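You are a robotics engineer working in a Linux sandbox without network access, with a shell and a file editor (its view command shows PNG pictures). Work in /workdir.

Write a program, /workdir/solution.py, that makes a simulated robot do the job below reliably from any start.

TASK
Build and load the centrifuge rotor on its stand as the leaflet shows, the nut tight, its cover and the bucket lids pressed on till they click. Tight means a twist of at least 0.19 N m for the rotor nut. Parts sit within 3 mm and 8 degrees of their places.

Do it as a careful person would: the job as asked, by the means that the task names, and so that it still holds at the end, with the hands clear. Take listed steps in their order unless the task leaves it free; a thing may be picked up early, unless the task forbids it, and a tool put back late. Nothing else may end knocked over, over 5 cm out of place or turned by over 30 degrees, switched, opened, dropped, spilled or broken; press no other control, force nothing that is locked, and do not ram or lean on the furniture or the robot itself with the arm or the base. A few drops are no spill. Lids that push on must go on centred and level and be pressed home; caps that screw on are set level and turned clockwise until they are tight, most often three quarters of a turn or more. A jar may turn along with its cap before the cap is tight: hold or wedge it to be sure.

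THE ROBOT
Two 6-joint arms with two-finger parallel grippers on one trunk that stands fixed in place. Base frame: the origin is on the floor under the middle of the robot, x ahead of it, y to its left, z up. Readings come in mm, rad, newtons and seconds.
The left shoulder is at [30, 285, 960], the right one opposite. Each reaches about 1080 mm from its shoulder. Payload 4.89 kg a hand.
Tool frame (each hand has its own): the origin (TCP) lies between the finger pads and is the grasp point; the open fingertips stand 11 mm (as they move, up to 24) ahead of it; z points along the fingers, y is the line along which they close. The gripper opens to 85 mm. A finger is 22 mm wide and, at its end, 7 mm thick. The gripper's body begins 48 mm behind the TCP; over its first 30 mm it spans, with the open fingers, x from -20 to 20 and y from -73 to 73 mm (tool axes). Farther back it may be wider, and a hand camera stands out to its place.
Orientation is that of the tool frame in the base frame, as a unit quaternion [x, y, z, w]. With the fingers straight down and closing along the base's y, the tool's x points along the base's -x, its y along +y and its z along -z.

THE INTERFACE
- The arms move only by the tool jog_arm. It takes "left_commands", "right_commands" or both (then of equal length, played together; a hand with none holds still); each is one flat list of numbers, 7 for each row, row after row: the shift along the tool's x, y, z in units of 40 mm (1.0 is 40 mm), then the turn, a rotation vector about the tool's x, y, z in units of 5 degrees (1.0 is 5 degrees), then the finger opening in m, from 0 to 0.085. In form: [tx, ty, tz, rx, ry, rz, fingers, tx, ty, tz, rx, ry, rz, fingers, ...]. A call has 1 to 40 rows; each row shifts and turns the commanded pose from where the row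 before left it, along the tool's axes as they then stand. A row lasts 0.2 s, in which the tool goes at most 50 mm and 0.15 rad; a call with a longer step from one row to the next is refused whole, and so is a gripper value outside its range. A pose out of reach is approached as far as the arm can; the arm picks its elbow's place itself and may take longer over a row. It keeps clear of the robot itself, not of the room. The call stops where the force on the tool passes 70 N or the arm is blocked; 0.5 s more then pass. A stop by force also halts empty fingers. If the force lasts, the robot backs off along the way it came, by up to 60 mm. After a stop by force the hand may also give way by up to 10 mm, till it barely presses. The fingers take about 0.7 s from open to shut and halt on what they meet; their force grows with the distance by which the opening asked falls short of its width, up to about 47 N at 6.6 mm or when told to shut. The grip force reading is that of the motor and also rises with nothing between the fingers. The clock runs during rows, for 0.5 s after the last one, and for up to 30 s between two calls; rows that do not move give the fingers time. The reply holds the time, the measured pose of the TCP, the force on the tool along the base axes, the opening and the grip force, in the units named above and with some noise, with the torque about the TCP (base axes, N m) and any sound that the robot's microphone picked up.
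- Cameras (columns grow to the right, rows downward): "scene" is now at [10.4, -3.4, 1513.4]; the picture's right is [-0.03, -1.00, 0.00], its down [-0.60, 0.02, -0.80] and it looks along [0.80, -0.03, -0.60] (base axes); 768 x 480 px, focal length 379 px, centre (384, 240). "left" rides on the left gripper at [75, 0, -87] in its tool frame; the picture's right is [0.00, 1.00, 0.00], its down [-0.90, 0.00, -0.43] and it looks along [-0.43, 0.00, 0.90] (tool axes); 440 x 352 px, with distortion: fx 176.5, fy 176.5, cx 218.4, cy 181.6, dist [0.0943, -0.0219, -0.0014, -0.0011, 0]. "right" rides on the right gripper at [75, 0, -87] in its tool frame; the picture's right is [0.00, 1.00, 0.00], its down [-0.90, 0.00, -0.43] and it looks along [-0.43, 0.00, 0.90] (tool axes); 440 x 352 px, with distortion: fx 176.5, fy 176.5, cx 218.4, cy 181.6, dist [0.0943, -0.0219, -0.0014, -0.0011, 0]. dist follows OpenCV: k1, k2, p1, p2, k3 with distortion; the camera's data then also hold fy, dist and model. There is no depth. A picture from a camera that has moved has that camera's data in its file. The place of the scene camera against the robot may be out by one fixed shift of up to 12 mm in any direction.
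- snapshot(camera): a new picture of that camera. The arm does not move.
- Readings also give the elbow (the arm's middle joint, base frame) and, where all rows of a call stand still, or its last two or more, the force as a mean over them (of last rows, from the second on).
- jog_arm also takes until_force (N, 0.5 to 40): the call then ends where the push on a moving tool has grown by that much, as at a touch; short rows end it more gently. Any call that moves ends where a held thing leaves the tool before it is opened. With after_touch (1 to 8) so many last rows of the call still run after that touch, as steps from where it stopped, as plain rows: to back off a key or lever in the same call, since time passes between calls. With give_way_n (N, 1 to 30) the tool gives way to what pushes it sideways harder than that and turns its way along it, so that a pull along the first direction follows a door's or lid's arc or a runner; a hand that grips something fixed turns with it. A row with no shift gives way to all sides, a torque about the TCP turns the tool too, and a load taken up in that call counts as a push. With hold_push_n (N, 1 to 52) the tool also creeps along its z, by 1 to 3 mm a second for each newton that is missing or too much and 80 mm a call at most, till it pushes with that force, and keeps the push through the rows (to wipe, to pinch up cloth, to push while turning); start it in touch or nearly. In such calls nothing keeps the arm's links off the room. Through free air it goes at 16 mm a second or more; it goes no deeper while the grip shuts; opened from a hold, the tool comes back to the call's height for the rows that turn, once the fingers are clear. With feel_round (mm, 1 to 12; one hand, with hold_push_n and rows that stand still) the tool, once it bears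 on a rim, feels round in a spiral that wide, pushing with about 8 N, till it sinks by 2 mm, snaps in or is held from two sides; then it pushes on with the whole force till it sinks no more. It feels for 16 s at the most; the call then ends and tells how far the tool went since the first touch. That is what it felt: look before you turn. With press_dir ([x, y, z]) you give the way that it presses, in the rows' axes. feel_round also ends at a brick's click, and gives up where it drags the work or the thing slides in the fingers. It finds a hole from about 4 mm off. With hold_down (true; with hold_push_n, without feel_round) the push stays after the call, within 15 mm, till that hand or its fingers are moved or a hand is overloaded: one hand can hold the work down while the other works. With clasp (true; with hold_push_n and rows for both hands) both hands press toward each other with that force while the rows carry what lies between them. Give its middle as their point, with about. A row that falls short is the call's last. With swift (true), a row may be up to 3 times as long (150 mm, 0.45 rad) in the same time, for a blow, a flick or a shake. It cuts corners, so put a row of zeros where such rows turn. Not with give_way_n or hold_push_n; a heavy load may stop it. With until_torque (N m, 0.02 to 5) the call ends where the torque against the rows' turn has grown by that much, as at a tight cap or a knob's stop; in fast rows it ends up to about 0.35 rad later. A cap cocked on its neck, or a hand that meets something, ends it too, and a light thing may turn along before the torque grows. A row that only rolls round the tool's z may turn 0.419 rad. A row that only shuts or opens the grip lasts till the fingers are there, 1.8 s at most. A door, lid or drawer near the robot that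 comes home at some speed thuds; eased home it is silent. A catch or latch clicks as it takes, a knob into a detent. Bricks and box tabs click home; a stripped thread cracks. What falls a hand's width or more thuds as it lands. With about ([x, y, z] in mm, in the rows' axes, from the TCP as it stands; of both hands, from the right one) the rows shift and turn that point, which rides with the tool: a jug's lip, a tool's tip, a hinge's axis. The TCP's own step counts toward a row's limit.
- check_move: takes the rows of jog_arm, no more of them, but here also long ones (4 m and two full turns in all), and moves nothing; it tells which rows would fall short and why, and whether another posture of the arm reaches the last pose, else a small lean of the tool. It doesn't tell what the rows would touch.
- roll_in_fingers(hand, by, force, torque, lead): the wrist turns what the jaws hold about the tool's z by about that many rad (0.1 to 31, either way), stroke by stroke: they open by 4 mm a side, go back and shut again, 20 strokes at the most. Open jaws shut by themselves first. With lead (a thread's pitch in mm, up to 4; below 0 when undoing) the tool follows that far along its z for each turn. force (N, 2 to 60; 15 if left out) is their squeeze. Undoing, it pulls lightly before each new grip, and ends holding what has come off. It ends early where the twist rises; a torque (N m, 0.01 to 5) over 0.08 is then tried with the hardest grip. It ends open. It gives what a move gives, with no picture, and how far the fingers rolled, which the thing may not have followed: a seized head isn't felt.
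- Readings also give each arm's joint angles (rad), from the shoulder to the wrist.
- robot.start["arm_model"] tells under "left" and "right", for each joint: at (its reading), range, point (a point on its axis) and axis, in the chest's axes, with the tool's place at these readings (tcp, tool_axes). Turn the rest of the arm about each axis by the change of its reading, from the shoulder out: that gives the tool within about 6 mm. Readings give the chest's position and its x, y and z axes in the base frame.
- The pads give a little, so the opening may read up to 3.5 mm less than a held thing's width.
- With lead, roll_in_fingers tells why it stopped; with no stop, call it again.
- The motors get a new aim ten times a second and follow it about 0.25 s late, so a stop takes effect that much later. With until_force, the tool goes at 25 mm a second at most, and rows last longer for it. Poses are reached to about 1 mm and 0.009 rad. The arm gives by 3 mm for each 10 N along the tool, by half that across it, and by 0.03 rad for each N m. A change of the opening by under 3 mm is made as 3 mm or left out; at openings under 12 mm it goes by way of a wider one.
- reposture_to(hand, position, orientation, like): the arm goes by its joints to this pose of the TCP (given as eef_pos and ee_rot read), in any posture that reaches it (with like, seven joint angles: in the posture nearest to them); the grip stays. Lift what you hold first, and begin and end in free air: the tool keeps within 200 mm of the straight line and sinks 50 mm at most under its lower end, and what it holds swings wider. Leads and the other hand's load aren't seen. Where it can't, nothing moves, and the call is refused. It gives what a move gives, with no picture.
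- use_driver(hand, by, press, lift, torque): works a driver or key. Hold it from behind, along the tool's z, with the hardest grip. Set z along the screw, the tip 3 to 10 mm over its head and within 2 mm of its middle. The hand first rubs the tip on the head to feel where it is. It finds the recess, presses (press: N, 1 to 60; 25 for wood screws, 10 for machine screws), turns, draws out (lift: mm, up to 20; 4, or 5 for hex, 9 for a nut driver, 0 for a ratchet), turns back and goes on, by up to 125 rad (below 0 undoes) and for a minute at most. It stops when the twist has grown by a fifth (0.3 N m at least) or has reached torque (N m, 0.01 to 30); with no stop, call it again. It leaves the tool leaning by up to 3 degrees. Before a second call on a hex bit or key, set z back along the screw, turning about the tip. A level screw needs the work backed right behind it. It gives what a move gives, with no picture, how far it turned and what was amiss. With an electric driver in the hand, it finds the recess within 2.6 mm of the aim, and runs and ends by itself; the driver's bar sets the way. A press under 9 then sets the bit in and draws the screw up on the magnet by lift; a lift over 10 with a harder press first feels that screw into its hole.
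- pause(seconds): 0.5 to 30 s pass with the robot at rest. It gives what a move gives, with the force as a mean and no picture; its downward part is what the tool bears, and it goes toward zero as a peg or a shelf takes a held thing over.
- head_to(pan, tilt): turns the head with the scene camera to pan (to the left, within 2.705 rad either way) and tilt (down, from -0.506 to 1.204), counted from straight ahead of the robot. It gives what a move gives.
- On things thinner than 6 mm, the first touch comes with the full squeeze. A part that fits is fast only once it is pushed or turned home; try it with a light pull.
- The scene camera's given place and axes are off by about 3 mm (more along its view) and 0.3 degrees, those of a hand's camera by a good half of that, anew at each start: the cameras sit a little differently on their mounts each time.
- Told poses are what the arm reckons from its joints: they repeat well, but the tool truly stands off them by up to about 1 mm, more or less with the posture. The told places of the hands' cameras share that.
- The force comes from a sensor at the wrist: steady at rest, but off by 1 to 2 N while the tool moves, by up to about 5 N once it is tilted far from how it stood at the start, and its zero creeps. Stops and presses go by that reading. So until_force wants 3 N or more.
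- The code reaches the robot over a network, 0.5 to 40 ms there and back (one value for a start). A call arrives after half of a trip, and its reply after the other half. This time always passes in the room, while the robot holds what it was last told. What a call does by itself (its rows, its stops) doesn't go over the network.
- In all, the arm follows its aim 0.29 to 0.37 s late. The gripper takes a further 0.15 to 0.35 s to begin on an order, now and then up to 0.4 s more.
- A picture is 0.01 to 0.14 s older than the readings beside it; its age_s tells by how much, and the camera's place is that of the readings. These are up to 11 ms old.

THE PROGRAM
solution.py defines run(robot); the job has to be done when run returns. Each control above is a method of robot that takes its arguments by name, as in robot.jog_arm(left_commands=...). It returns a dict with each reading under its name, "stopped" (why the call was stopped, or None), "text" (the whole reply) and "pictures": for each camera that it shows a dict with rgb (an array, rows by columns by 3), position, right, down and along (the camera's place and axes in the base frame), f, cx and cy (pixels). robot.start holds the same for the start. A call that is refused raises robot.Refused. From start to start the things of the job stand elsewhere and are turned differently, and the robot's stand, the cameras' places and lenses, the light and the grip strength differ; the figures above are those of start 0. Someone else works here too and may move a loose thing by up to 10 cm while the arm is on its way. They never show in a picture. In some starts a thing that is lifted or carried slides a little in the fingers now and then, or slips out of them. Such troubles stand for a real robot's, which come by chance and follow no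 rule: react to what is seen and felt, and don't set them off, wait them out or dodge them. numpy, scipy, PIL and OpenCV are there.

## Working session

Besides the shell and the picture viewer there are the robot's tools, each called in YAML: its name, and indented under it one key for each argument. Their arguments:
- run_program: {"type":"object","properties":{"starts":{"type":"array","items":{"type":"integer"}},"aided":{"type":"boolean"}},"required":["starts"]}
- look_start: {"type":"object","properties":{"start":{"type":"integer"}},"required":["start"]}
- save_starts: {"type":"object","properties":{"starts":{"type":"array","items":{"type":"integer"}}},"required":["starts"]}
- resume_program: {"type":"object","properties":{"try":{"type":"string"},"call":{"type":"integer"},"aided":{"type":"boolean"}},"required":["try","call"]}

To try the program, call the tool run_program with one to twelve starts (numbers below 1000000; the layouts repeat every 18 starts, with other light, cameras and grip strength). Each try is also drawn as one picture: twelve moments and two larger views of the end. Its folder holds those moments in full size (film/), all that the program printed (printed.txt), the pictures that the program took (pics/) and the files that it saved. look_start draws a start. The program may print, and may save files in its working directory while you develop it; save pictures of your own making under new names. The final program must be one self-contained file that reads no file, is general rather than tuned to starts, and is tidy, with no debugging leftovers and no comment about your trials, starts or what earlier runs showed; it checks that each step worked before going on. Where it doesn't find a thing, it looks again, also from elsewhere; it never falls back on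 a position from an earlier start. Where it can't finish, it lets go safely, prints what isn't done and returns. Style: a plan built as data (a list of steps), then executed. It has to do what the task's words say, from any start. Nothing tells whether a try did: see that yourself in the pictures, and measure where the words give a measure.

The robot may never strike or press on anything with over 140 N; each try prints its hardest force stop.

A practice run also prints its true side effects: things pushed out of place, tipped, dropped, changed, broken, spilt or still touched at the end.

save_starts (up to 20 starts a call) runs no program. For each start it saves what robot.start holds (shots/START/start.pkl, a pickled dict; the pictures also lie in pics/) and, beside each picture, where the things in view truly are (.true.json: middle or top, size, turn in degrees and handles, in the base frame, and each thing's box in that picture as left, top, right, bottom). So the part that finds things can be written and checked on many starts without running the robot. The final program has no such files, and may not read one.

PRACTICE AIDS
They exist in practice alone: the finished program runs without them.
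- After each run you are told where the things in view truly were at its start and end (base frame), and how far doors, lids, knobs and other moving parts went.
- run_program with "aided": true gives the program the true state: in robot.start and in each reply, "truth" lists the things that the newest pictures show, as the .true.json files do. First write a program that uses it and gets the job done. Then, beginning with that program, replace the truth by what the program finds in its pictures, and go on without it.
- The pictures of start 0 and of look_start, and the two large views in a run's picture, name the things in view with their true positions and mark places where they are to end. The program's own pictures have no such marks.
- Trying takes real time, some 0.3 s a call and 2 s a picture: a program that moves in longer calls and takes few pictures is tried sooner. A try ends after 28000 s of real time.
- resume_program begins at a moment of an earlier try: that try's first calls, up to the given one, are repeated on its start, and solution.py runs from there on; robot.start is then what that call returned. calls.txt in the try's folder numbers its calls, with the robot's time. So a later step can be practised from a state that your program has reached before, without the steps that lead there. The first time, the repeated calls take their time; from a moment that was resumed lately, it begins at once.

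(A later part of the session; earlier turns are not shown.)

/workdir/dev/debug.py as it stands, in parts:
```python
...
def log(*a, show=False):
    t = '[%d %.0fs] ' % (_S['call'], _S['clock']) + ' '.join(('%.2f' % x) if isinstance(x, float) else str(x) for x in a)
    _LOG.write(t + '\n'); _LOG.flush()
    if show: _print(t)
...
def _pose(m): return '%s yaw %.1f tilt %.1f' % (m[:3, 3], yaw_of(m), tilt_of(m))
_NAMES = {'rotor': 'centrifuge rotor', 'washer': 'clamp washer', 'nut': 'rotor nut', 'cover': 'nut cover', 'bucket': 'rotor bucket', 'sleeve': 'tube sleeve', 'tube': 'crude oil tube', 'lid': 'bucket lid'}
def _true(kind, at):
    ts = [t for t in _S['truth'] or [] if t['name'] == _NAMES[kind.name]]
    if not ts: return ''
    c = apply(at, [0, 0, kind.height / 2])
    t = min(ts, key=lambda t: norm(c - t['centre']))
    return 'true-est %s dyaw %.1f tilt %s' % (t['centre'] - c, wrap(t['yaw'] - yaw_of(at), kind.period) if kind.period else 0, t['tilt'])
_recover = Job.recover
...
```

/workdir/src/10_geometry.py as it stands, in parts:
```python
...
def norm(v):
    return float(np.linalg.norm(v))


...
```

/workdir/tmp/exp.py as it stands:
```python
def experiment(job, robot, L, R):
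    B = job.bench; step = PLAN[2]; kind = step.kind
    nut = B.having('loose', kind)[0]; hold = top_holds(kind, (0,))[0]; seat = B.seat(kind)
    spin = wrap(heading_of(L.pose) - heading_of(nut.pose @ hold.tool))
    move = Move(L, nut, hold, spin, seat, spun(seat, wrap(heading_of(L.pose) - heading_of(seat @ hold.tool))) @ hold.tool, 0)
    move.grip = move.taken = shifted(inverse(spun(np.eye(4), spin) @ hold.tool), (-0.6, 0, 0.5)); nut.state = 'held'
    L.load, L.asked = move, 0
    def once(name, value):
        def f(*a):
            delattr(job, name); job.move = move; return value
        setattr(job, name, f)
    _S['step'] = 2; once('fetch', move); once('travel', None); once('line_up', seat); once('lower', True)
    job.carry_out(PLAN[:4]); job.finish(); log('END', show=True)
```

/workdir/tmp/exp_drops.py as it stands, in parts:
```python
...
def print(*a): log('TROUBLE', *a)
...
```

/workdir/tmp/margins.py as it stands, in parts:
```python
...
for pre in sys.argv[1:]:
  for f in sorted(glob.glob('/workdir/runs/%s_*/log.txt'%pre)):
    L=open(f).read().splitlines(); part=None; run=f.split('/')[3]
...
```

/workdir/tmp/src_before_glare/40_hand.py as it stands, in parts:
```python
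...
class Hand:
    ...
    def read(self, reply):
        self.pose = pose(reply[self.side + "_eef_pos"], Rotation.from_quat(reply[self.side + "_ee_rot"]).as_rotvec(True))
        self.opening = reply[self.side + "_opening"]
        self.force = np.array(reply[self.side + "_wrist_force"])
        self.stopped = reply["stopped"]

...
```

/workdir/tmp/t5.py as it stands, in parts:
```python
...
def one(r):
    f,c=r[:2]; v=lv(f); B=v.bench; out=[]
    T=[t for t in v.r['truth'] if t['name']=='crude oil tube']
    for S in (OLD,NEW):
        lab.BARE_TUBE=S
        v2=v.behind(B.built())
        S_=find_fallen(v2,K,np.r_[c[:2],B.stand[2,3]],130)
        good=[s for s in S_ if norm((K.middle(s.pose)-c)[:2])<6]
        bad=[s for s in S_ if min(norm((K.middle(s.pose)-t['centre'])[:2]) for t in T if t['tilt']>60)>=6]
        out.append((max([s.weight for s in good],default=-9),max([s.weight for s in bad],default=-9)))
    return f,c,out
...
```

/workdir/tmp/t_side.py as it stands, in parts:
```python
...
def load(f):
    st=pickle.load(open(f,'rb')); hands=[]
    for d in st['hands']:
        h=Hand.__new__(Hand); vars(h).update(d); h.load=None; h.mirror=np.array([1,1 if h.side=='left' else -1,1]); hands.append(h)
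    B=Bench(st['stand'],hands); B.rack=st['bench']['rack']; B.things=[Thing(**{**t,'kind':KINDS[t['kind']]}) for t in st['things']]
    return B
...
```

```bash
cd /workdir; cat > dev/nudges.py <<'E'
"""nudges.py RUNS: standing parts whose true place changed by 1.5 mm or more between two sightings on the bench"""
import sys,glob,pickle,re,numpy as np
Z={'centrifuge rotor':916,'clamp washer':903,'rotor nut':910.5,'nut cover':906.5,'rotor bucket':939,'tube sleeve':923,'crude oil tube':956.5,'bucket lid':924}
for pre in sys.argv[1:]:
  for d in sorted(glob.glob('/workdir/runs/%s_*'%pre)):
    L=open(d+'/log.txt').read().splitlines()
    steps=[(int(l[1:l.find(' ')]),l.split()[4]) for l in L if '] STEP' in l]
    tr=[(int(l[1:l.find(' ')]),l.split('TROUBLE')[1].strip()) for l in L if 'TROUBLE' in l]
    known=[]; out=[]
    for f in sorted(glob.glob(d+'/v*.pkl')):
        call=int(f[-8:-4])
        for t in pickle.load(open(f,'rb'))['truth'] or []:
            if t['name'] not in Z or abs(t['centre'][2]-Z[t['name']])>1.6 or t['tilt']>4: continue
            c=np.array(t['centre'][:2]); same=[k for k in known if k[0]==t['name']]
            k=min(same,key=lambda k:np.linalg.norm(k[1]-c),default=None)
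            if k is None or np.linalg.norm(k[1]-c)>27: known.append([t['name'],c,call]); continue
            e=np.linalg.norm(k[1]-c)
            if e>=1.5: out.append('%s %.0fmm calls %d-%d (%s)%s'%(t['name'].split()[-1],e,k[2],call,[s for c0,s in steps if c0<=call][-1] if steps and steps[0][0]<=call else '-',[x[1][-28:] for x in tr if k[2]-12<=x[0]<=call+3] or ''))
            k[1],k[2]=c,call
    if out: print(d.split('/')[-1],'; '.join(out))
E
python3 dev/nudges.py 032 041 047 048 052 | cut -c1-520
```

```text
032_start28 bucket 3mm calls 146-154 (bucket)['s slipped out of the fingers']
032_start29 tube 9mm calls 261-263 (tube); tube 10mm calls 261-263 (tube); tube 14mm calls 255-282 (tube)
032_start35 nut 6mm calls 61-71 (nut)['s slipped out of the fingers']
032_start37 bucket 4mm calls 327-461 (bucket)['it does not go onto its seat', 'e bucket is not where it was', 'it does not go onto its seat', 'e bucket is not where it was']; bucket 8mm calls 465-548 (bucket)['it does not go onto its seat', 'e bucket is not where it was', 'it does not go onto its seat']; bucket 7mm calls 817-864 (bucket)['it does not go onto its seat', 'it sits askew in the fingers']; bucket 2mm calls 895-1066 (bucket)['e bucket is not where it was', 'it does not go onto its seat']
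041_start52 tube 8mm calls 257-259 (tube); tube 7mm calls 257-259 (tube)
041_start55 tube 9mm calls 253-255 (tube); tube 9mm calls 253-255 (tube); tube 12mm calls 253-274 (tube)['s slipped out of the fingers']
047_start49 bucket 6mm calls 158-166 (bucket)['s slipped out of the fingers']
```

```bash
cd /workdir; for x in 032_start29:254:263 041_start52:250:259 041_start55:246:255; do IFS=: read r a b <<< $x; echo "== $r"; awk -v a=$a -v b=$b '{c=substr($1,2)+0} c>=a&&c<=b' runs/$r/log.txt | grep -v "  look \| sight " | sed 's/array//g; s/true-est/te/; s/ T \[[^]]*\]//; s/  */ /g' | cut -c1-260; python3 - <<E
import pickle
st=pickle.load(open('runs/$r/state12.pkl','rb')); print([(t['state'],t['pose'][:2,3].round().tolist()) for t in st['things'] if t['kind']=='tube'])
for k in range(250,266):
    try: v=pickle.load(open('runs/$r/v%04d.pkl'%k,'rb'))
    except: continue
    print(k,[t['centre'] for t in v['truth'] if 'crude' in t['name']])
E
done
```

```text
== 032_start29
[254 702s] jog_arm l 26 {} [ 869.7 261.7 1054.8] F [-1. 0.4 0.1] o 44.80 | 
[255 702s] seen [('tube', [890.3, 368.6], 0, 1.0, 6.8, '[ 0.71 0.42 -1.92] dyaw 0.0 tilt 0'), ('tube', [880.6, 314.2], 0, 1.0, 5.8, '[ 0.39 -0.21 -0.9 ] dyaw 0.0 tilt 0'), ('tube', [870.3, 259.1], 0, 1.0, 4.9, '[ 0.65 -0.07 -0.56] dyaw 0.0 tilt 0')]
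[256 704s] jog_arm l 3 {} [ 868.7 261.8 1056.9] F [-1. 0.1 0. ] o 44.80 | 
[257 706s] jog_arm l 10 {'until_force': 8} [ 868.9 261.9 1018.3] F [-0.9 0.1 0.3] o 44.80 | 
[258 708s] jog_arm l 1 {} [ 868.8 261.9 1018.4] F [-1. 0. 0.5] o 30.00 | 
[259 710s] jog_arm l 3 {} [ 868.7 261.7 1025.9] F [-0.9 -0.1 -1. ] o 30.00 | 
[260 711s] jog_arm l 4 {} [ 868.8 261.6 1041.1] F [-1. 0.3 -1. ] o 30.00 | 
[261 711s] grip [-1.53 -0.14 0.84] tilt 1.1 sup 1.00 36 te [ 0.41 0.57 -0.57] dyaw 0.0 tilt 0
[262 716s] jog_arm l 18 {} [ 885.1 50.2 1136.6] F [-0.9 0. -0.9] o 30.00 | 
[263 716s] grip [-2.05 -0.07 0.84] tilt 1.4 sup 1.00 36 te [-0.77 0.11 -0.19] dyaw 0.0 tilt 1
[('loose', [881.0, 314.0]), ('loose', [871.0, 259.0]), ('loose', [891.0, 369.0])]
252 [[891.0, 369.0, 956.0], [881.0, 314.0, 956.0], [871.0, 259.0, 956.0], [860.0, 204.0, 956.0]]
255 [[891.0, 369.0, 956.0], [881.0, 314.0, 956.0], [871.0, 259.0, 956.0], [860.0, 204.0, 956.0]]
261 [[891.0, 369.0, 956.0], [881.0, 314.0, 956.0], [871.0, 259.0, 979.0], [860.0, 204.0, 956.0]]
263 [[889.0, 360.0, 956.0], [876.0, 305.0, 956.0], [887.0, 49.0, 1075.0], [849.0, 194.0, 957.0]]
== 041_start52
[250 694s] jog_arm l 3 {} [ 904.4 256.3 1056.4] F [ 0.5 -1.4 1. ] o 45.20 | 
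[251 697s] jog_arm l 10 {'until_force': 8} [ 904.3 257.3 1017.1] F [ 0.4 -0.6 2.1] o 45.20 | 
[252 698s] jog_arm l 3 {} [ 905.4 256.2 1017.5] F [ 1. -0.8 1.2] o 45.20 | 
[253 699s] jog_arm l 3 {} [ 904.4 256.4 1017.3] F [ 0.9 -1.4 1.5] o 45.20 | 
[254 701s] jog_arm l 1 {} [ 904.4 256.4 1017.3] F [ 1.1 -1.3 1.9] o 29.60 | 
[255 702s] jog_arm l 3 {} [ 904.2 256.4 1025.8] F [ 0.6 -0.7 0. ] o 29.60 | 
[256 703s] jog_arm l 4 {} [ 904.3 256.5 1040.6] F [ 0.9 -0.5 0.2] o 29.60 | 
[257 703s] grip [-0.72 0.12 -0. ] tilt 0.7 sup 1.00 35 te [ 0.47 -0.38 0.41] dyaw 0.0 tilt 0
[258 708s] jog_arm l 18 {} [ 884.8 50.3 1134.6] F [ 1.1 -0.6 -0.6] o 29.60 | 
[259 708s] grip [-0.5 0.26 -0.15] tilt 0.3 sup 1.00 35 te [-1.25 0.51 0.37] dyaw 0.0 tilt 4
[('loose', [908.0, 255.0]), ('loose', [896.0, 310.0]), ('loose', [886.0, 364.0])]
257 [[886.0, 365.0, 956.0], [897.0, 310.0, 956.0], [907.0, 254.0, 980.0], [918.0, 200.0, 956.0]]
259 [[887.0, 357.0, 956.0], [899.0, 303.0, 956.0], [886.0, 50.0, 1074.0], [926.0, 192.0, 957.0]]
== 041_start55
[246 711s] jog_arm l 26 {} [ 876.5 253. 1059.3] F [ 0.5 0.5 -0.6] o 45.10 | 
[247 711s] seen [('tube', [845.4, 357.3], 0, 0.99, 7.4, '[ 1.58 -0.27 -3.1 ] dyaw 0.0 tilt 0'), ('tube', [862.1, 304.6], 0, 1.0, 5.7, '[ 0.9 -1.63 -2.24] dyaw 0.0 tilt 0'), ('tube', [878.8, 251.3], 0, 1.0, 4.9, '[ 0.15 -1.32 -1.81] dyaw 0.0 tilt 0')]
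[248 712s] jog_arm l 3 {} [ 876.7 253. 1058.6] F [-0.3 -0.5 -1.3] o 45.10 | 
[249 715s] jog_arm l 10 {'until_force': 8} [ 876.7 252.7 1019.2] F [ 0.3 -0.1 -0.8] o 45.10 | 
[250 717s] jog_arm l 1 {} [ 876.7 252.8 1019.3] F [ 0.3 -0.6 -0.6] o 30.00 | 
[251 718s] jog_arm l 3 {} [ 876.2 252.7 1026.9] F [ 0.1 -1.4 -1.3] o 30.00 | 
[252 720s] jog_arm l 4 {} [ 876.5 253. 1041.9] F [ 0.5 -0.5 -1.5] o 30.00 | 
[253 720s] grip [-0.7 0.32 0.17] tilt 0.8 sup 1.00 37 te [-0.12 -1.42 -1.72] dyaw 0.0 tilt 0
[254 725s] jog_arm l 18 {} [ 883.7 50.2 1137. ] F [ 0.2 0. -0.9] o 30.00 | 
[255 725s] grip [-0.85 0.39 0.15] tilt 0.9 sup 1.00 35 te [-0.69 -0.57 -1.85] dyaw 0.0 tilt 2
[('loose', [862.0, 304.0]), ('loose', [879.0, 251.0]), ('loose', [846.0, 358.0])]
253 [[847.0, 357.0, 956.0], [863.0, 303.0, 956.0], [879.0, 250.0, 979.0], [896.0, 196.0, 956.0]]
255 [[849.0, 348.0, 956.0], [867.0, 295.0, 956.0], [885.0, 49.0, 1074.0], [906.0, 188.0, 957.0]]
263 [[849.0, 348.0, 956.0], [867.0, 295.0, 956.0], [885.0, 50.0, 979.0], [906.0, 188.0, 957.0]]
265 [[849.0, 348.0, 956.0], [867.0, 295.0, 956.0], [885.0, 50.0, 979.0], [906.0, 188.0, 957.0]]
```

```bash
cd /workdir && ls && wc -l src/*.py && cat dev/build.py
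```

```text
dev
old
pics
runs
shots
solution.py
src
start0
tmp
  168 src/10_geometry.py
  175 src/20_parts.py
  256 src/30_vision.py
  228 src/35_finding.py
  157 src/40_hand.py
  152 src/45_holds.py
  319 src/50_bench.py
  528 src/60_job.py
 1983 total
"""build.py final | build.py LAST [run_dir step]"""
import sys,glob,base64,pickle
src=''.join(open(f).read() for f in sorted(glob.glob('/workdir/src/*.py')))
if sys.argv[1]!='final':
    res=''
    if len(sys.argv)>3 and sys.argv[2]!="exp":
        raw=open(glob.glob('/workdir/runs/%s*/state%02d.pkl'%(sys.argv[2],int(sys.argv[3])))[0],'rb').read(); res=base64.b64encode(raw).decode()
        print('resume at call',pickle.loads(raw)['call'])
    src+='\nLAST=%s\nRESUME=%r\nHOOKS=%r\n'%(sys.argv[1],res,open('/workdir/dev/hooks.py').read()+(open('/workdir/tmp/exp.py').read() if 'exp' in sys.argv else ''))+open('/workdir/dev/debug.py').read()
compile(src,'solution.py','exec')
open('/workdir/solution.py','w').write(src)
```

```bash
cd /workdir && cat src/60_job.py
```

```text
# ------------------------------------------------------------------- the job

WORK_AREA = np.array([800.0, 0.0, 900.0])
HEAD_VIEWS = ((0, 0.6), (0.3, 0.75), (-0.3, 0.75), (0, 0.4))
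STAND_VIEWS = {"left": ((-25, 15), (-65, 25), (10, 30)), "right": ((30, 20), (65, 28), (0, 32))}
# Where a hand looks from: the tool's place beside the stand, its heading and its lean.
SURVEY = {"left": (((-80, 200, 260), 30, 20), ((-50, 250, 230), 0, 5), ((-120, 30, 200), 0, 0)),
          "right": (((40, -300, 260), 5, 15), ((-80, -280, 260), 0, 0))}
SEARCH = {"left": (((-170, 300, 200), 0, 0), ((-120, 560, 230), 10, 0), ((70, 480, 230), 0, 20),
                   ((80, 130, 230), -40, 22), ((-10, 170, 220), -80, 15)),
          "right": (((-190, -130, 200), 0, 0), ((-190, -400, 200), 0, 0), ((-120, -660, 230), -10, 0),
                    ((60, -560, 230), 0, 20), ((70, -110, 230), 40, 25), ((-20, -90, 220), 80, 18))}
# What is tried when a part does not go in: a shift along the heading, one across it, and a turn.
NUDGES = ((0, 0, 0), (0, 0, 4), (0, 0, -4), (1.5, 0, 0), (-1.5, 0, 0), (0, 1.5, 0), (0, -1.5, 0), (3, 0, 0), (-3, 0, 0))
# How far a part in the fingers is expected to be shifted along, and turned about, the tool's axes.
FIRM, ASKEW = (1.5, 0.3, 0.4, 0.2, 0.7, 0.2), (3, 0.5, 3, 1, 6, 1)
ATTEMPTS = 16


class Job:
    def __init__(self, robot):
        self.robot = robot
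        self.clicks = []
        self.hands = [Hand(robot, side, self.clicks) for side in ("left", "right")]
        self.bench = None
        self.move = None           # the one that is under way
        self.lost_at = None        # where a part went missing that has not been looked for yet
        self.doubtful = None       # a move that may have left the present step's part on its seat

    # ---- getting about

    def travel(self, hand, goal):
        """Takes the other hand out of the way, and this one to the goal."""
        for other in self.hands:
            if other is not hand and not other.parked:
                self.go(other, other.home)
        self.go(hand, goal)

    def go(self, hand, goal):
        """Up, across over all that is in the way, and down to the goal. A part is carried no higher than need be."""
        step, ramp = (22, 20) if hand.load else (34, 0)
        line = [hand.pose] + between(hand.pose, goal, step, 6)
        needs = np.array([tool[2, 3] + (self.bench.rise_for(hand, tool) if self.bench else 0) for tool in line])
        needs[[0, -1]] = np.maximum(needs[[0, -1]], [hand.place[2], goal[2, 3]])
        heights = [(needs - ramp * np.abs(np.arange(len(line)) - k)).max() for k in range(len(line))]
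        line = [shifted(tool, UP * (height - tool[2, 3])) for tool, height in zip(line, heights)]
        path = between(hand.pose, line[0], step, 6) + line + line[-1:] + between(line[-1], goal, step, 6)
        path = [hand.within_reach(tool) for tool in path]
        steps = [tool for a, b in zip([hand.pose] + path, path) for tool in between(a, b, 45, 8)]
        if not hand.jog(steps):
            raise Trouble(f"the {hand.side} arm was stopped on its way: {hand.stopped}")
        if norm(path[-1][:3, 3] - hand.place) > 8 or norm(turn_between(path[-1], hand.pose)) > 4:
            raise Trouble(f"the {hand.side} arm did not get where it was sent")

    # ---- looking round

    def park(self):
        for hand in sorted(self.hands, key=lambda h: h.parked):
            self.go(hand, hand.home)

    def overviews(self):
        """Views of the whole bench, from one place after another."""
        for pan, tilt in HEAD_VIEWS:
            self.robot.head_to(pan=pan, tilt=tilt)
            yield View(self.robot.snapshot(camera="scene")["pictures"]["scene"])
        for hand in self.hands:
            yield hand.look()

    def get_ready(self):
        """Finds the stand, measures it and the hands' cameras against each other, and finds all that could be knocked."""
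        self.park()
        stand = next(filter(None, (find_stand(view, WORK_AREA, 400) for view in self.overviews())), None)
        if stand is None:
            raise Trouble("the stand is not found")
        self.bench = Bench(stand.pose, self.hands)
        stands = []
        for hand in reversed(self.hands):
            stand = self.measure_stand(hand)
            stands.append([*stand[:3, 3], yaw_of(stand)])
            self.bench.stand = upright(np.mean(stands, 0)[:3], np.mean(stands, 0)[3])
            for station in SURVEY[hand.side]:
                self.look_from(hand, *station)
        self.look_round([kind for kind in KINDS.values() if kind.height > CARRY_GAP], SEARCH)

    def measure_stand(self, hand):
        views = []
        for distance in (220, 260, 190):
            for heading, lean in STAND_VIEWS[hand.side]:
                self.travel(hand, viewpoint(self.bench.stand[:3, 3] + UP * 50, distance, heading, lean, 5))
                views.append(hand.look())
            mount, stand, support = calibrate(views, hand.mount, self.bench.stand)
            if support >= 0.45:
                hand.mount = mount
                return stand
        raise Trouble(f"the {hand.side} hand's camera does not make out the stand")

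    def look_from(self, hand, offset, heading, lean):
        hand.asked = OPEN
        self.travel(hand, tool_pose(self.bench.stand[:3, 3] + offset, heading, lean))
        self.bench.take_in(hand.look(), self.bench.below(hand.place), 330)

    def look_round(self, kinds, *rounds):
        """Looks from further and further places, for as long as a part of these kinds is missing."""
        near = (0, 0, 0) if self.lost_at is None else self.lost_at - self.bench.stand[:3, 3]
        stations = [(hand, station) for hand in self.hands for places in rounds for station in places[hand.side]]
        for hand, station in sorted(stations, key=lambda pair: norm(np.subtract(pair[1][0], near)[:2]) + 150 * pair[0].parked):
            if any(map(self.bench.missing, kinds)):
                self.look_from(hand, *station)

    def search(self, kind):
        """Looks round for a missing part, which may have fallen over, and then closely at whatever might be it."""
        bench = self.bench
        bench.upset.add(kind)
        bench.forget(*bench.having("unsure", kind))
        self.look_round([kind], SURVEY, SEARCH)
        for thing in sorted(bench.having("unsure", kind), key=lambda t: -t.weight)[:5]:
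            if bench.missing(kind):
                with suppress(Trouble):
                    self.study(thing)
        if not bench.having("loose", kind) and bench.having("unsure", kind):
            max(bench.having("unsure", kind), key=lambda t: (t.studied, t.weight)).state = "loose"
        self.lost_at = None

    def find_again(self, hand, thing):
        view = hand.look()
        thing.weight = 0
        if thing not in self.bench.take_in(view, self.bench.below(thing.middle), 130, thing):
            self.bench.forget(thing)
            self.lost_at = thing.middle
            raise Trouble(f"the {thing.kind.name} is not where it was")
        return view

    def study(self, thing):
        """Looks at a thing from the side: a bucket with one of its pins facing the camera, a lying part across its axis."""
        for _ in range(3):
            before = thing.pose
            yaw = math.degrees(math.atan2(*before[1::-1, 0 if thing.stands else 2]))
            headings = [yaw + side + off for side in (-90, 90) for off in (-12, 0, 12)]
            choices = [*self.bench.viewpoints(thing, headings, (20, 28, 36) if thing.stands else (0, 12, 24))]
            choices = choices or [*self.bench.viewpoints(thing, range(-90, 91, 30), (0, 15, 30, 45))]
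            if not choices:
                break
            _, hand, tool = max(choices, key=lambda choice: choice[0])
            hand.asked = OPEN
            self.travel(hand, tool)
            view = self.find_again(hand, thing)
            if thing.stands and thing.kind.shape is BUCKET:
                thing.pose = turn_to_pins(view, thing.pose, range(-90, 90, 3))
            if norm(turn_between(before, thing.pose)) < 12:
                break
        thing.studied = True

    # ---- taking a part

    def fetch(self, kind, seat):
        """Takes a part of this kind in hand, ready to be set on the seat."""
        bench = self.bench
        for _ in range(12):
            if self.lost_at is not None or not bench.having("loose", kind):
                self.search(kind)
            move = bench.next_move(kind, seat)
            things = [move.thing] if move else bench.having("loose", kind)
            vague = [thing for thing in things if thing.vague]
            if vague:
                self.study(vague[0])
                continue
            if (not move or bench.is_stuck(move.thing)) and any(map(self.shove, things)):
                continue
            move = self.move = move or bench.make_room(kind)
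            if move is None:
                break
            self.take(move)
            if move.goal is seat:
                return move
            self.put_down(move.hand, move.goal, move.setting)
        for thing in filter(bench.is_under_loose_rotor, bench.having("loose", kind)):
            self.uncover(thing)
            raise Trouble("the rotor had to come off again for it")
        bench.given_up += bench.having("loose", kind)
        bench.forget(*bench.having("loose", kind))
        raise Trouble("none is found that the fingers can get at")

    def uncover(self, stray):
        """Sets aside what is on the spindle, and then the thing that has fallen under it."""
        for thing in [*reversed(self.bench.having("fitted")), stray]:
            thing.state = "loose"
            move = self.move = self.bench.move_aside(thing)
            if move:
                self.take(move)
                self.put_down(move.hand, move.goal, move.setting)
            elif thing is not stray or not self.shove(stray):
                raise Trouble(f"the {thing.kind.name} cannot be set aside")

    def shove(self, thing):
        """Slides a thing into the open, where it has to be found anew. Tells whether there was a way."""
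        shove = self.bench.shove_for(thing)
        if shove is None:
            return False
        hand, (outside, start, end, away) = shove.hand, shove.path
        hand.asked = 0
        self.travel(hand, outside)
        self.bench.forget(thing)
        self.lost_at = end[:3, 3]
        free = hand.move(start, step=4, until_force=4)
        if free and not shove.presses:
            hand.move(end, step=4, until_force=10)
        elif shove.presses and norm(hand.place - start[:3, 3]) < 15:
            if free:
                hand.move(shifted(start, UP * -10), step=1.5, still=0, until_force=3)
            hand.push_down(3, between(hand.pose, shifted(hand.pose, shove.shift), 2, 90), rows=0)
        hand.move(hand.pose @ inverse(end) @ away, step=10)
        return True

    def take(self, move):
        hand, thing, hold, kind = move.hand, move.thing, move.hold, move.thing.kind
        planned, was_vague = move.taking, thing.vague
        hand.asked = hold.opening
        above = headroom(planned, hold, thing.points)
        self.travel(hand, shifted(planned, above))
        self.find_again(hand, thing)
        goal = move.taking
        if thing.vague and not was_vague or norm(turn_between(planned, goal)) > 20:
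            raise Trouble(f"the {kind.name} is not as it was")
        if self.bench.merit(hand, goal, hold.opening, kind.lift, self.bench.posts(but=[thing]) - [0, 0, 0, 1]) is None:
            raise Trouble(f"there is no room for the fingers beside the {kind.name}")
        hand.move(shifted(goal, above), step=10)
        if not hand.move(goal, step=5, until_force=8):
            hand.move(shifted(goal, above), step=10)
            raise Trouble(f"the fingers met something beside the {kind.name}")
        hand.trim(goal)
        if not hand.close_on(hold):
            hand.move(shifted(goal, above), step=10)
            raise Trouble(f"the fingers missed the {kind.name}")
        if thing.racked:
            self.bench.rack = np.vstack([self.bench.rack, posts_at(thing.pose, RACK_POSTS)])
        move.taken = move.grip = inverse(hand.pose) @ thing.pose
        move.grip[1, 3] -= kind.middle(move.grip)[1]
        hand.load, thing.state = move, "held"
        hand.move(shifted(hand.pose, UP * 8), step=3, still=0)
        hand.rise(CARRY_GAP, step=8)
        self.check_grip(hand, hand.look())
        move.taken = move.grip

    def check_grip(self, hand, view):
        """Measures how the part sits in the fingers, and whether it has slid down in them."""
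        move, kind = hand.load, hand.load.thing.kind
        shape = kind.shape if move.thing.stands else kind.bare
        if not hand.holds:
            raise Trouble("it has slipped out of the fingers")
        at = view.tool @ move.taken
        held = fit_held(view, kind, shape, move.taken, FIRM, (4, 2, 1.5))
        sunk, _ = best_shift(view, shape, at, grid((0, 1), (0, 1), (6, 0.5)) - UP * 5)
        guesses = [(sunk, FIRM, 0)] if sunk[2] < -2.5 else []
        if held.support < 0.55:
            guesses += [(best_shift(view, shape, at, grid((8, 1), (0, 1), (8, 1)) @ view.tool[:3, :3].T)[0], ASKEW, 0.1)]
        for shift, spread, margin in guesses:
            slid = fit_held(view, kind, shape, inverse(view.tool) @ shifted(at, shift), spread, (4, 3, 2, 1.5))
            if slid.support > held.support + margin:
                held, move.taken = slid, slid.pose
        if held.support < 0.35:
            raise Trouble("it sits askew in the fingers")
        move.grip = held.pose
        return held

    # ---- setting it down

    def over(self, hand, seat, height, tool=None, period=0):
        """The pose, about as turned as `tool`, that holds the part this far over a seat."""
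        grip = hand.load.grip
        spin = yaw_of(inverse(seat) @ (hand.pose if tool is None else tool) @ grip)
        return spun(shifted(seat, UP * height), spin - wrap(spin, period) if period else spin) @ inverse(grip)

    def height_over(self, hand, seat):
        return apply(hand.pose, hand.load.grip[:3, 3])[2] - seat[2, 3]

    def put_down(self, hand, place, tool):
        """Sets the part in hand down loose."""
        thing = hand.load.thing
        self.travel(hand, self.over(hand, place, CARRY_GAP, tool))
        hand.move(self.over(hand, place, -4, tool), step=4, until_force=5)
        self.let_go(hand.load)
        thing.pose, thing.state, thing.weight, thing.studied = place, "loose", 0, False

    def let_go(self, move):
        hand = move.hand
        hand.load = None
        hand.set_fingers(move.hold.opening)
        hand.rise(move.headroom[2])

    def line_up(self, hand, step):
        """Brings the part over its seat, by pictures that show them both. Returns the seat as they show it."""
        kind = step.kind
        for _ in range(3):
            view = hand.look()
            self.check_grip(hand, view)
            receiver = kind.onto and self.bench.fitted(kind.onto, self.bench.seat(kind, step.fork))
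            shift, _ = self.bench.sight(view.without([(kind.shape, view.tool @ hand.load.grip)]), receiver)
            seat = shifted(self.bench.seat(kind, step.fork), shift)
            goal = self.over(hand, seat, kind.entry + HOVER, period=kind.period)
            if norm((goal[:3, 3] - hand.place) * [1, 1, 0.5]) < 4:
                break
            hand.trim(goal)
        goal = self.over(hand, seat, kind.entry + 5, period=kind.period)
        hand.move(goal, step=5)
        hand.trim(goal)
        return seat

    def lower(self, hand, seat):
        """Lowers the part onto its seat, giving way sideways and trying round about. Tells whether it went."""
        kind, free = hand.load.thing.kind, hand.force
        axes = upright((0, 0, 0), heading_of(hand.pose))
        for forward, sideways, turn in NUDGES:
            if turn and not kind.period:
                continue
            aim = spun(shifted(seat, apply(axes, (forward, sideways, 0))), turn)
            for _ in range(4):
                hand.move(*(self.over(hand, aim, height, period=kind.period)
                            for height in (self.height_over(hand, aim) - 0.1, kind.short)),
                          step=2.2, still=0, until_force=4 if kind.shape is NUT else 6)
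                hand.jog([], still=2)
                height, push = self.height_over(hand, seat), (hand.force - free) * [1, 1, 0]
                if height < kind.enough:
                    return True
                if norm(push) < 1.5:
                    break
                aim = shifted(aim, push / norm(push) * min(1.2, 0.3 * norm(push)))
            hand.rise(5, step=3)
        return False

    def has_shifted(self, hand):
        """Whether the part has slid in the fingers since the last look. A deep seat would not have let it in then."""
        move, before = hand.load, hand.load.grip
        if move.thing.kind.entry < 10:
            self.check_grip(hand, hand.look())
        return norm((move.grip - before)[:2, 3]) > 1.5

    def bring(self, step):
        """Fetches the step's part and holds it on its seat."""
        kind = step.kind
        move = self.doubtful = self.fetch(kind, self.bench.seat(kind, step.fork))
        hand = move.hand
        for _ in range(2):
            self.travel(hand, self.over(hand, move.goal, kind.entry + HOVER, move.setting, kind.period))
            move.goal = self.line_up(hand, step)
            if kind.shape is NUT and norm(move.grip[:2, 3]) > 2.5:
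                raise Trouble("it sits too far off the wrist's axis to be turned")
            if self.lower(hand, move.goal) and not self.has_shifted(hand):
                return move
        raise Trouble("it does not go onto its seat")

    def find_seated(self, move, step):
        """If a part is on the step's seat already, shuts the fingers on it as this move would have."""
        hand, hold, above = move.hand, move.hold, shifted(move.setting, move.headroom)
        hand.asked = hold.opening
        self.travel(hand, above)
        thing = self.see_seated(hand, step)
        if thing:
            with self.bench.supposing(thing):
                self.travel(hand, above)
            goal = upright(thing.place, yaw_of(move.setting @ inverse(hold.tool)))
            hand.move(shifted(goal @ hold.tool, UP * max(step.kind.short, 0)), step=4, until_force=6)
            if hand.close_on(hold, leeway=5.5):
                return replace(move, thing=thing, goal=goal, grip=inverse(hold.tool))
        self.doubtful = None
        return None

    def see_seated(self, hand, step):
        """The step's part, if a look shows it on its seat."""
        seat = self.bench.seat(step.kind, step.fork)
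        thing = Thing(step.kind, seat, "fitted")
        with self.bench.supposing(thing):
            for enough, view in zip((0.45, 0.52), self.looks_at(hand, thing)):
                _, support = self.bench.sight(view, thing)
                if support >= enough and norm(thing.place - seat[:3, 3]) <= 5:
                    return thing
                thing.pose = seat
        return None

    def looks_at(self, hand, thing):
        """A view from where the hand is, and then one from elsewhere."""
        yield hand.look()
        headings = [wrap(heading_of(hand.pose) + off) for off in (-60, -40, 40, 60)]
        choices = [(merit, tool) for merit, by, tool in self.bench.viewpoints(thing, headings, (0, 15, 30, 40)) if by is hand]
        if choices:
            self.travel(hand, max(choices, key=lambda choice: choice[0])[1])
            yield hand.look()

    # ---- the ways of making a part fast

    def screw_on(self, move):
        hand = move.hand
        hand.load = None
        for _ in range(8):
            hand.call("roll_in_fingers", hand=hand.side, by=31, force=20, torque=0.3, lead=PITCH)
            down = apply(hand.pose, move.grip[:3, 3])[2] - move.goal[2, 3] < 4
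            tight = down and "twist" in (hand.stopped or "")
            if tight or hand.opening < move.hold.width / 2:
                break
            if hand.stopped and not down:
                hand.call("roll_in_fingers", hand=hand.side, by=-3, force=30, lead=-PITCH)
        self.let_go(move)
        if not tight:
            raise Trouble("it does not get tight")

    def press_on(self, move):
        hand = move.hand
        self.let_go(move)
        hand.set_fingers(0)
        edge = apply(hand.pose, (min(9.5, 3 * lean_of(hand.pose)), 0, fingertip(0)))
        touching = shifted(hand.pose, apply(move.goal, UP * move.thing.kind.height) - edge)
        hand.move(shifted(touching, UP * 8), step=5)
        hand.trim(shifted(touching, UP * 8))
        hand.move(shifted(touching, UP * -3), step=1.2, still=0, until_force=4)
        for force in (15, 30, 45, 52):
            if force < 50 or self.clicks[-1:] != ["snap"]:
                hand.push_down(force)
        hand.push_down(2)
        hand.move(shifted(touching, UP * 20), step=5)
        if self.clicks[-1:] != ["snap"]:
            raise Trouble("it has not clicked")

    def close_bucket(self, move):
        """The rotor has some play on its drive, so the lid is first used to turn it square to the stand."""
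        rotor = self.bench.fitted("rotor", self.bench.stand)
        off = wrap(yaw_of(self.bench.stand) - yaw_of(rotor.pose), 90)
        if abs(off) > 1.5:
            turn = upright(rotor.place, off) @ pose(-rotor.place)
            move.hand.move(turn @ move.hand.pose, step=1, until_force=8)
            move.goal = turn @ move.goal
            for thing in self.bench.having("fitted"):
                thing.pose = turn @ thing.pose
        self.press_on(move)

    # ---- the steps

    def left_of(self, plan):
        """The steps whose parts are not fitted."""
        return plan[len(self.bench.having("fitted")):] if self.bench else plan

    def carry_out(self, plan):
        troubles = Counter()
        while self.left_of(plan):
            step = self.left_of(plan)[0]
            try:
                self.recover()
                self.fit(step)
            except (Trouble, self.robot.Refused) as trouble:
                print(f"{step}: {trouble}")
                self.bench.upset.add(step.kind)
                troubles[step] += 1
            if troubles[step] >= ATTEMPTS:
                raise Trouble(f"the {step.part} could not be fitted")

    def fit(self, step):
        move = (self.doubtful and self.find_seated(self.doubtful, step)) or self.bring(step)
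        try:
            step.means(self, move)
        finally:
            self.bench.forget(move.thing)
        thing = self.see_seated(move.hand, step)
        if thing is None:
            self.lost_at = move.goal[:3, 3]
            raise Trouble("it is not seen on its seat")
        self.bench.things.append(thing)
        self.move = self.doubtful = None
        self.clicks.clear()

    def recover(self):
        """Empties the hand after a trouble, and notes what not to try in the same way again."""
        move, self.move = self.move, None
        if move is None:
            return
        hand = move.hand
        if hand.load:
            hand.call("pause", seconds=1)
        if hand.load and not hand.holds:
            hand.load, self.lost_at = None, hand.place
            self.bench.forget(move.thing)
            return
        move.thing.mishaps += 1
        self.bench.failures.append(hand.pose if hand.load else move.taking)
        if hand.load:
            self.move = move
            self.put_down(hand, move.thing.pose, move.taking)
            self.move = None

    def finish(self):
        """Sets down what is still in hand and takes both hands clear."""
        for action in (self.recover, self.recover, self.park):
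            with suppress(Trouble, self.robot.Refused):
                action()


@dataclass(frozen=True)
class Step:
    part: str
    means: callable
    fork: int = None

    @property
    def kind(self):
        return KINDS[self.part]

    def __str__(self):
        return self.part if self.fork is None else f"{self.part} for fork {self.fork}"


FORKS = (0, 1, 3, 2)  # the far ones first
PLAN = [Step("rotor", Job.let_go), Step("washer", Job.let_go), Step("nut", Job.screw_on), Step("cover", Job.press_on),
        *(Step("bucket", Job.let_go, fork) for fork in FORKS),
        *(Step("sleeve", Job.let_go, fork) for fork in FORKS),
        *(Step("tube", Job.let_go, fork) for fork in FORKS),
        *(Step("lid", Job.close_bucket, fork) for fork in FORKS)]


def run(robot):
    job = Job(robot)
    try:
        job.get_ready()
        job.carry_out(PLAN)
    except (Trouble, robot.Refused) as trouble:
        print(f"Stopped: {trouble}.")
    finally:
        job.finish()
        left = job.left_of(PLAN)
        print("Not done: " + ", ".join(map(str, left)) if left else "The rotor is built and loaded.")
```

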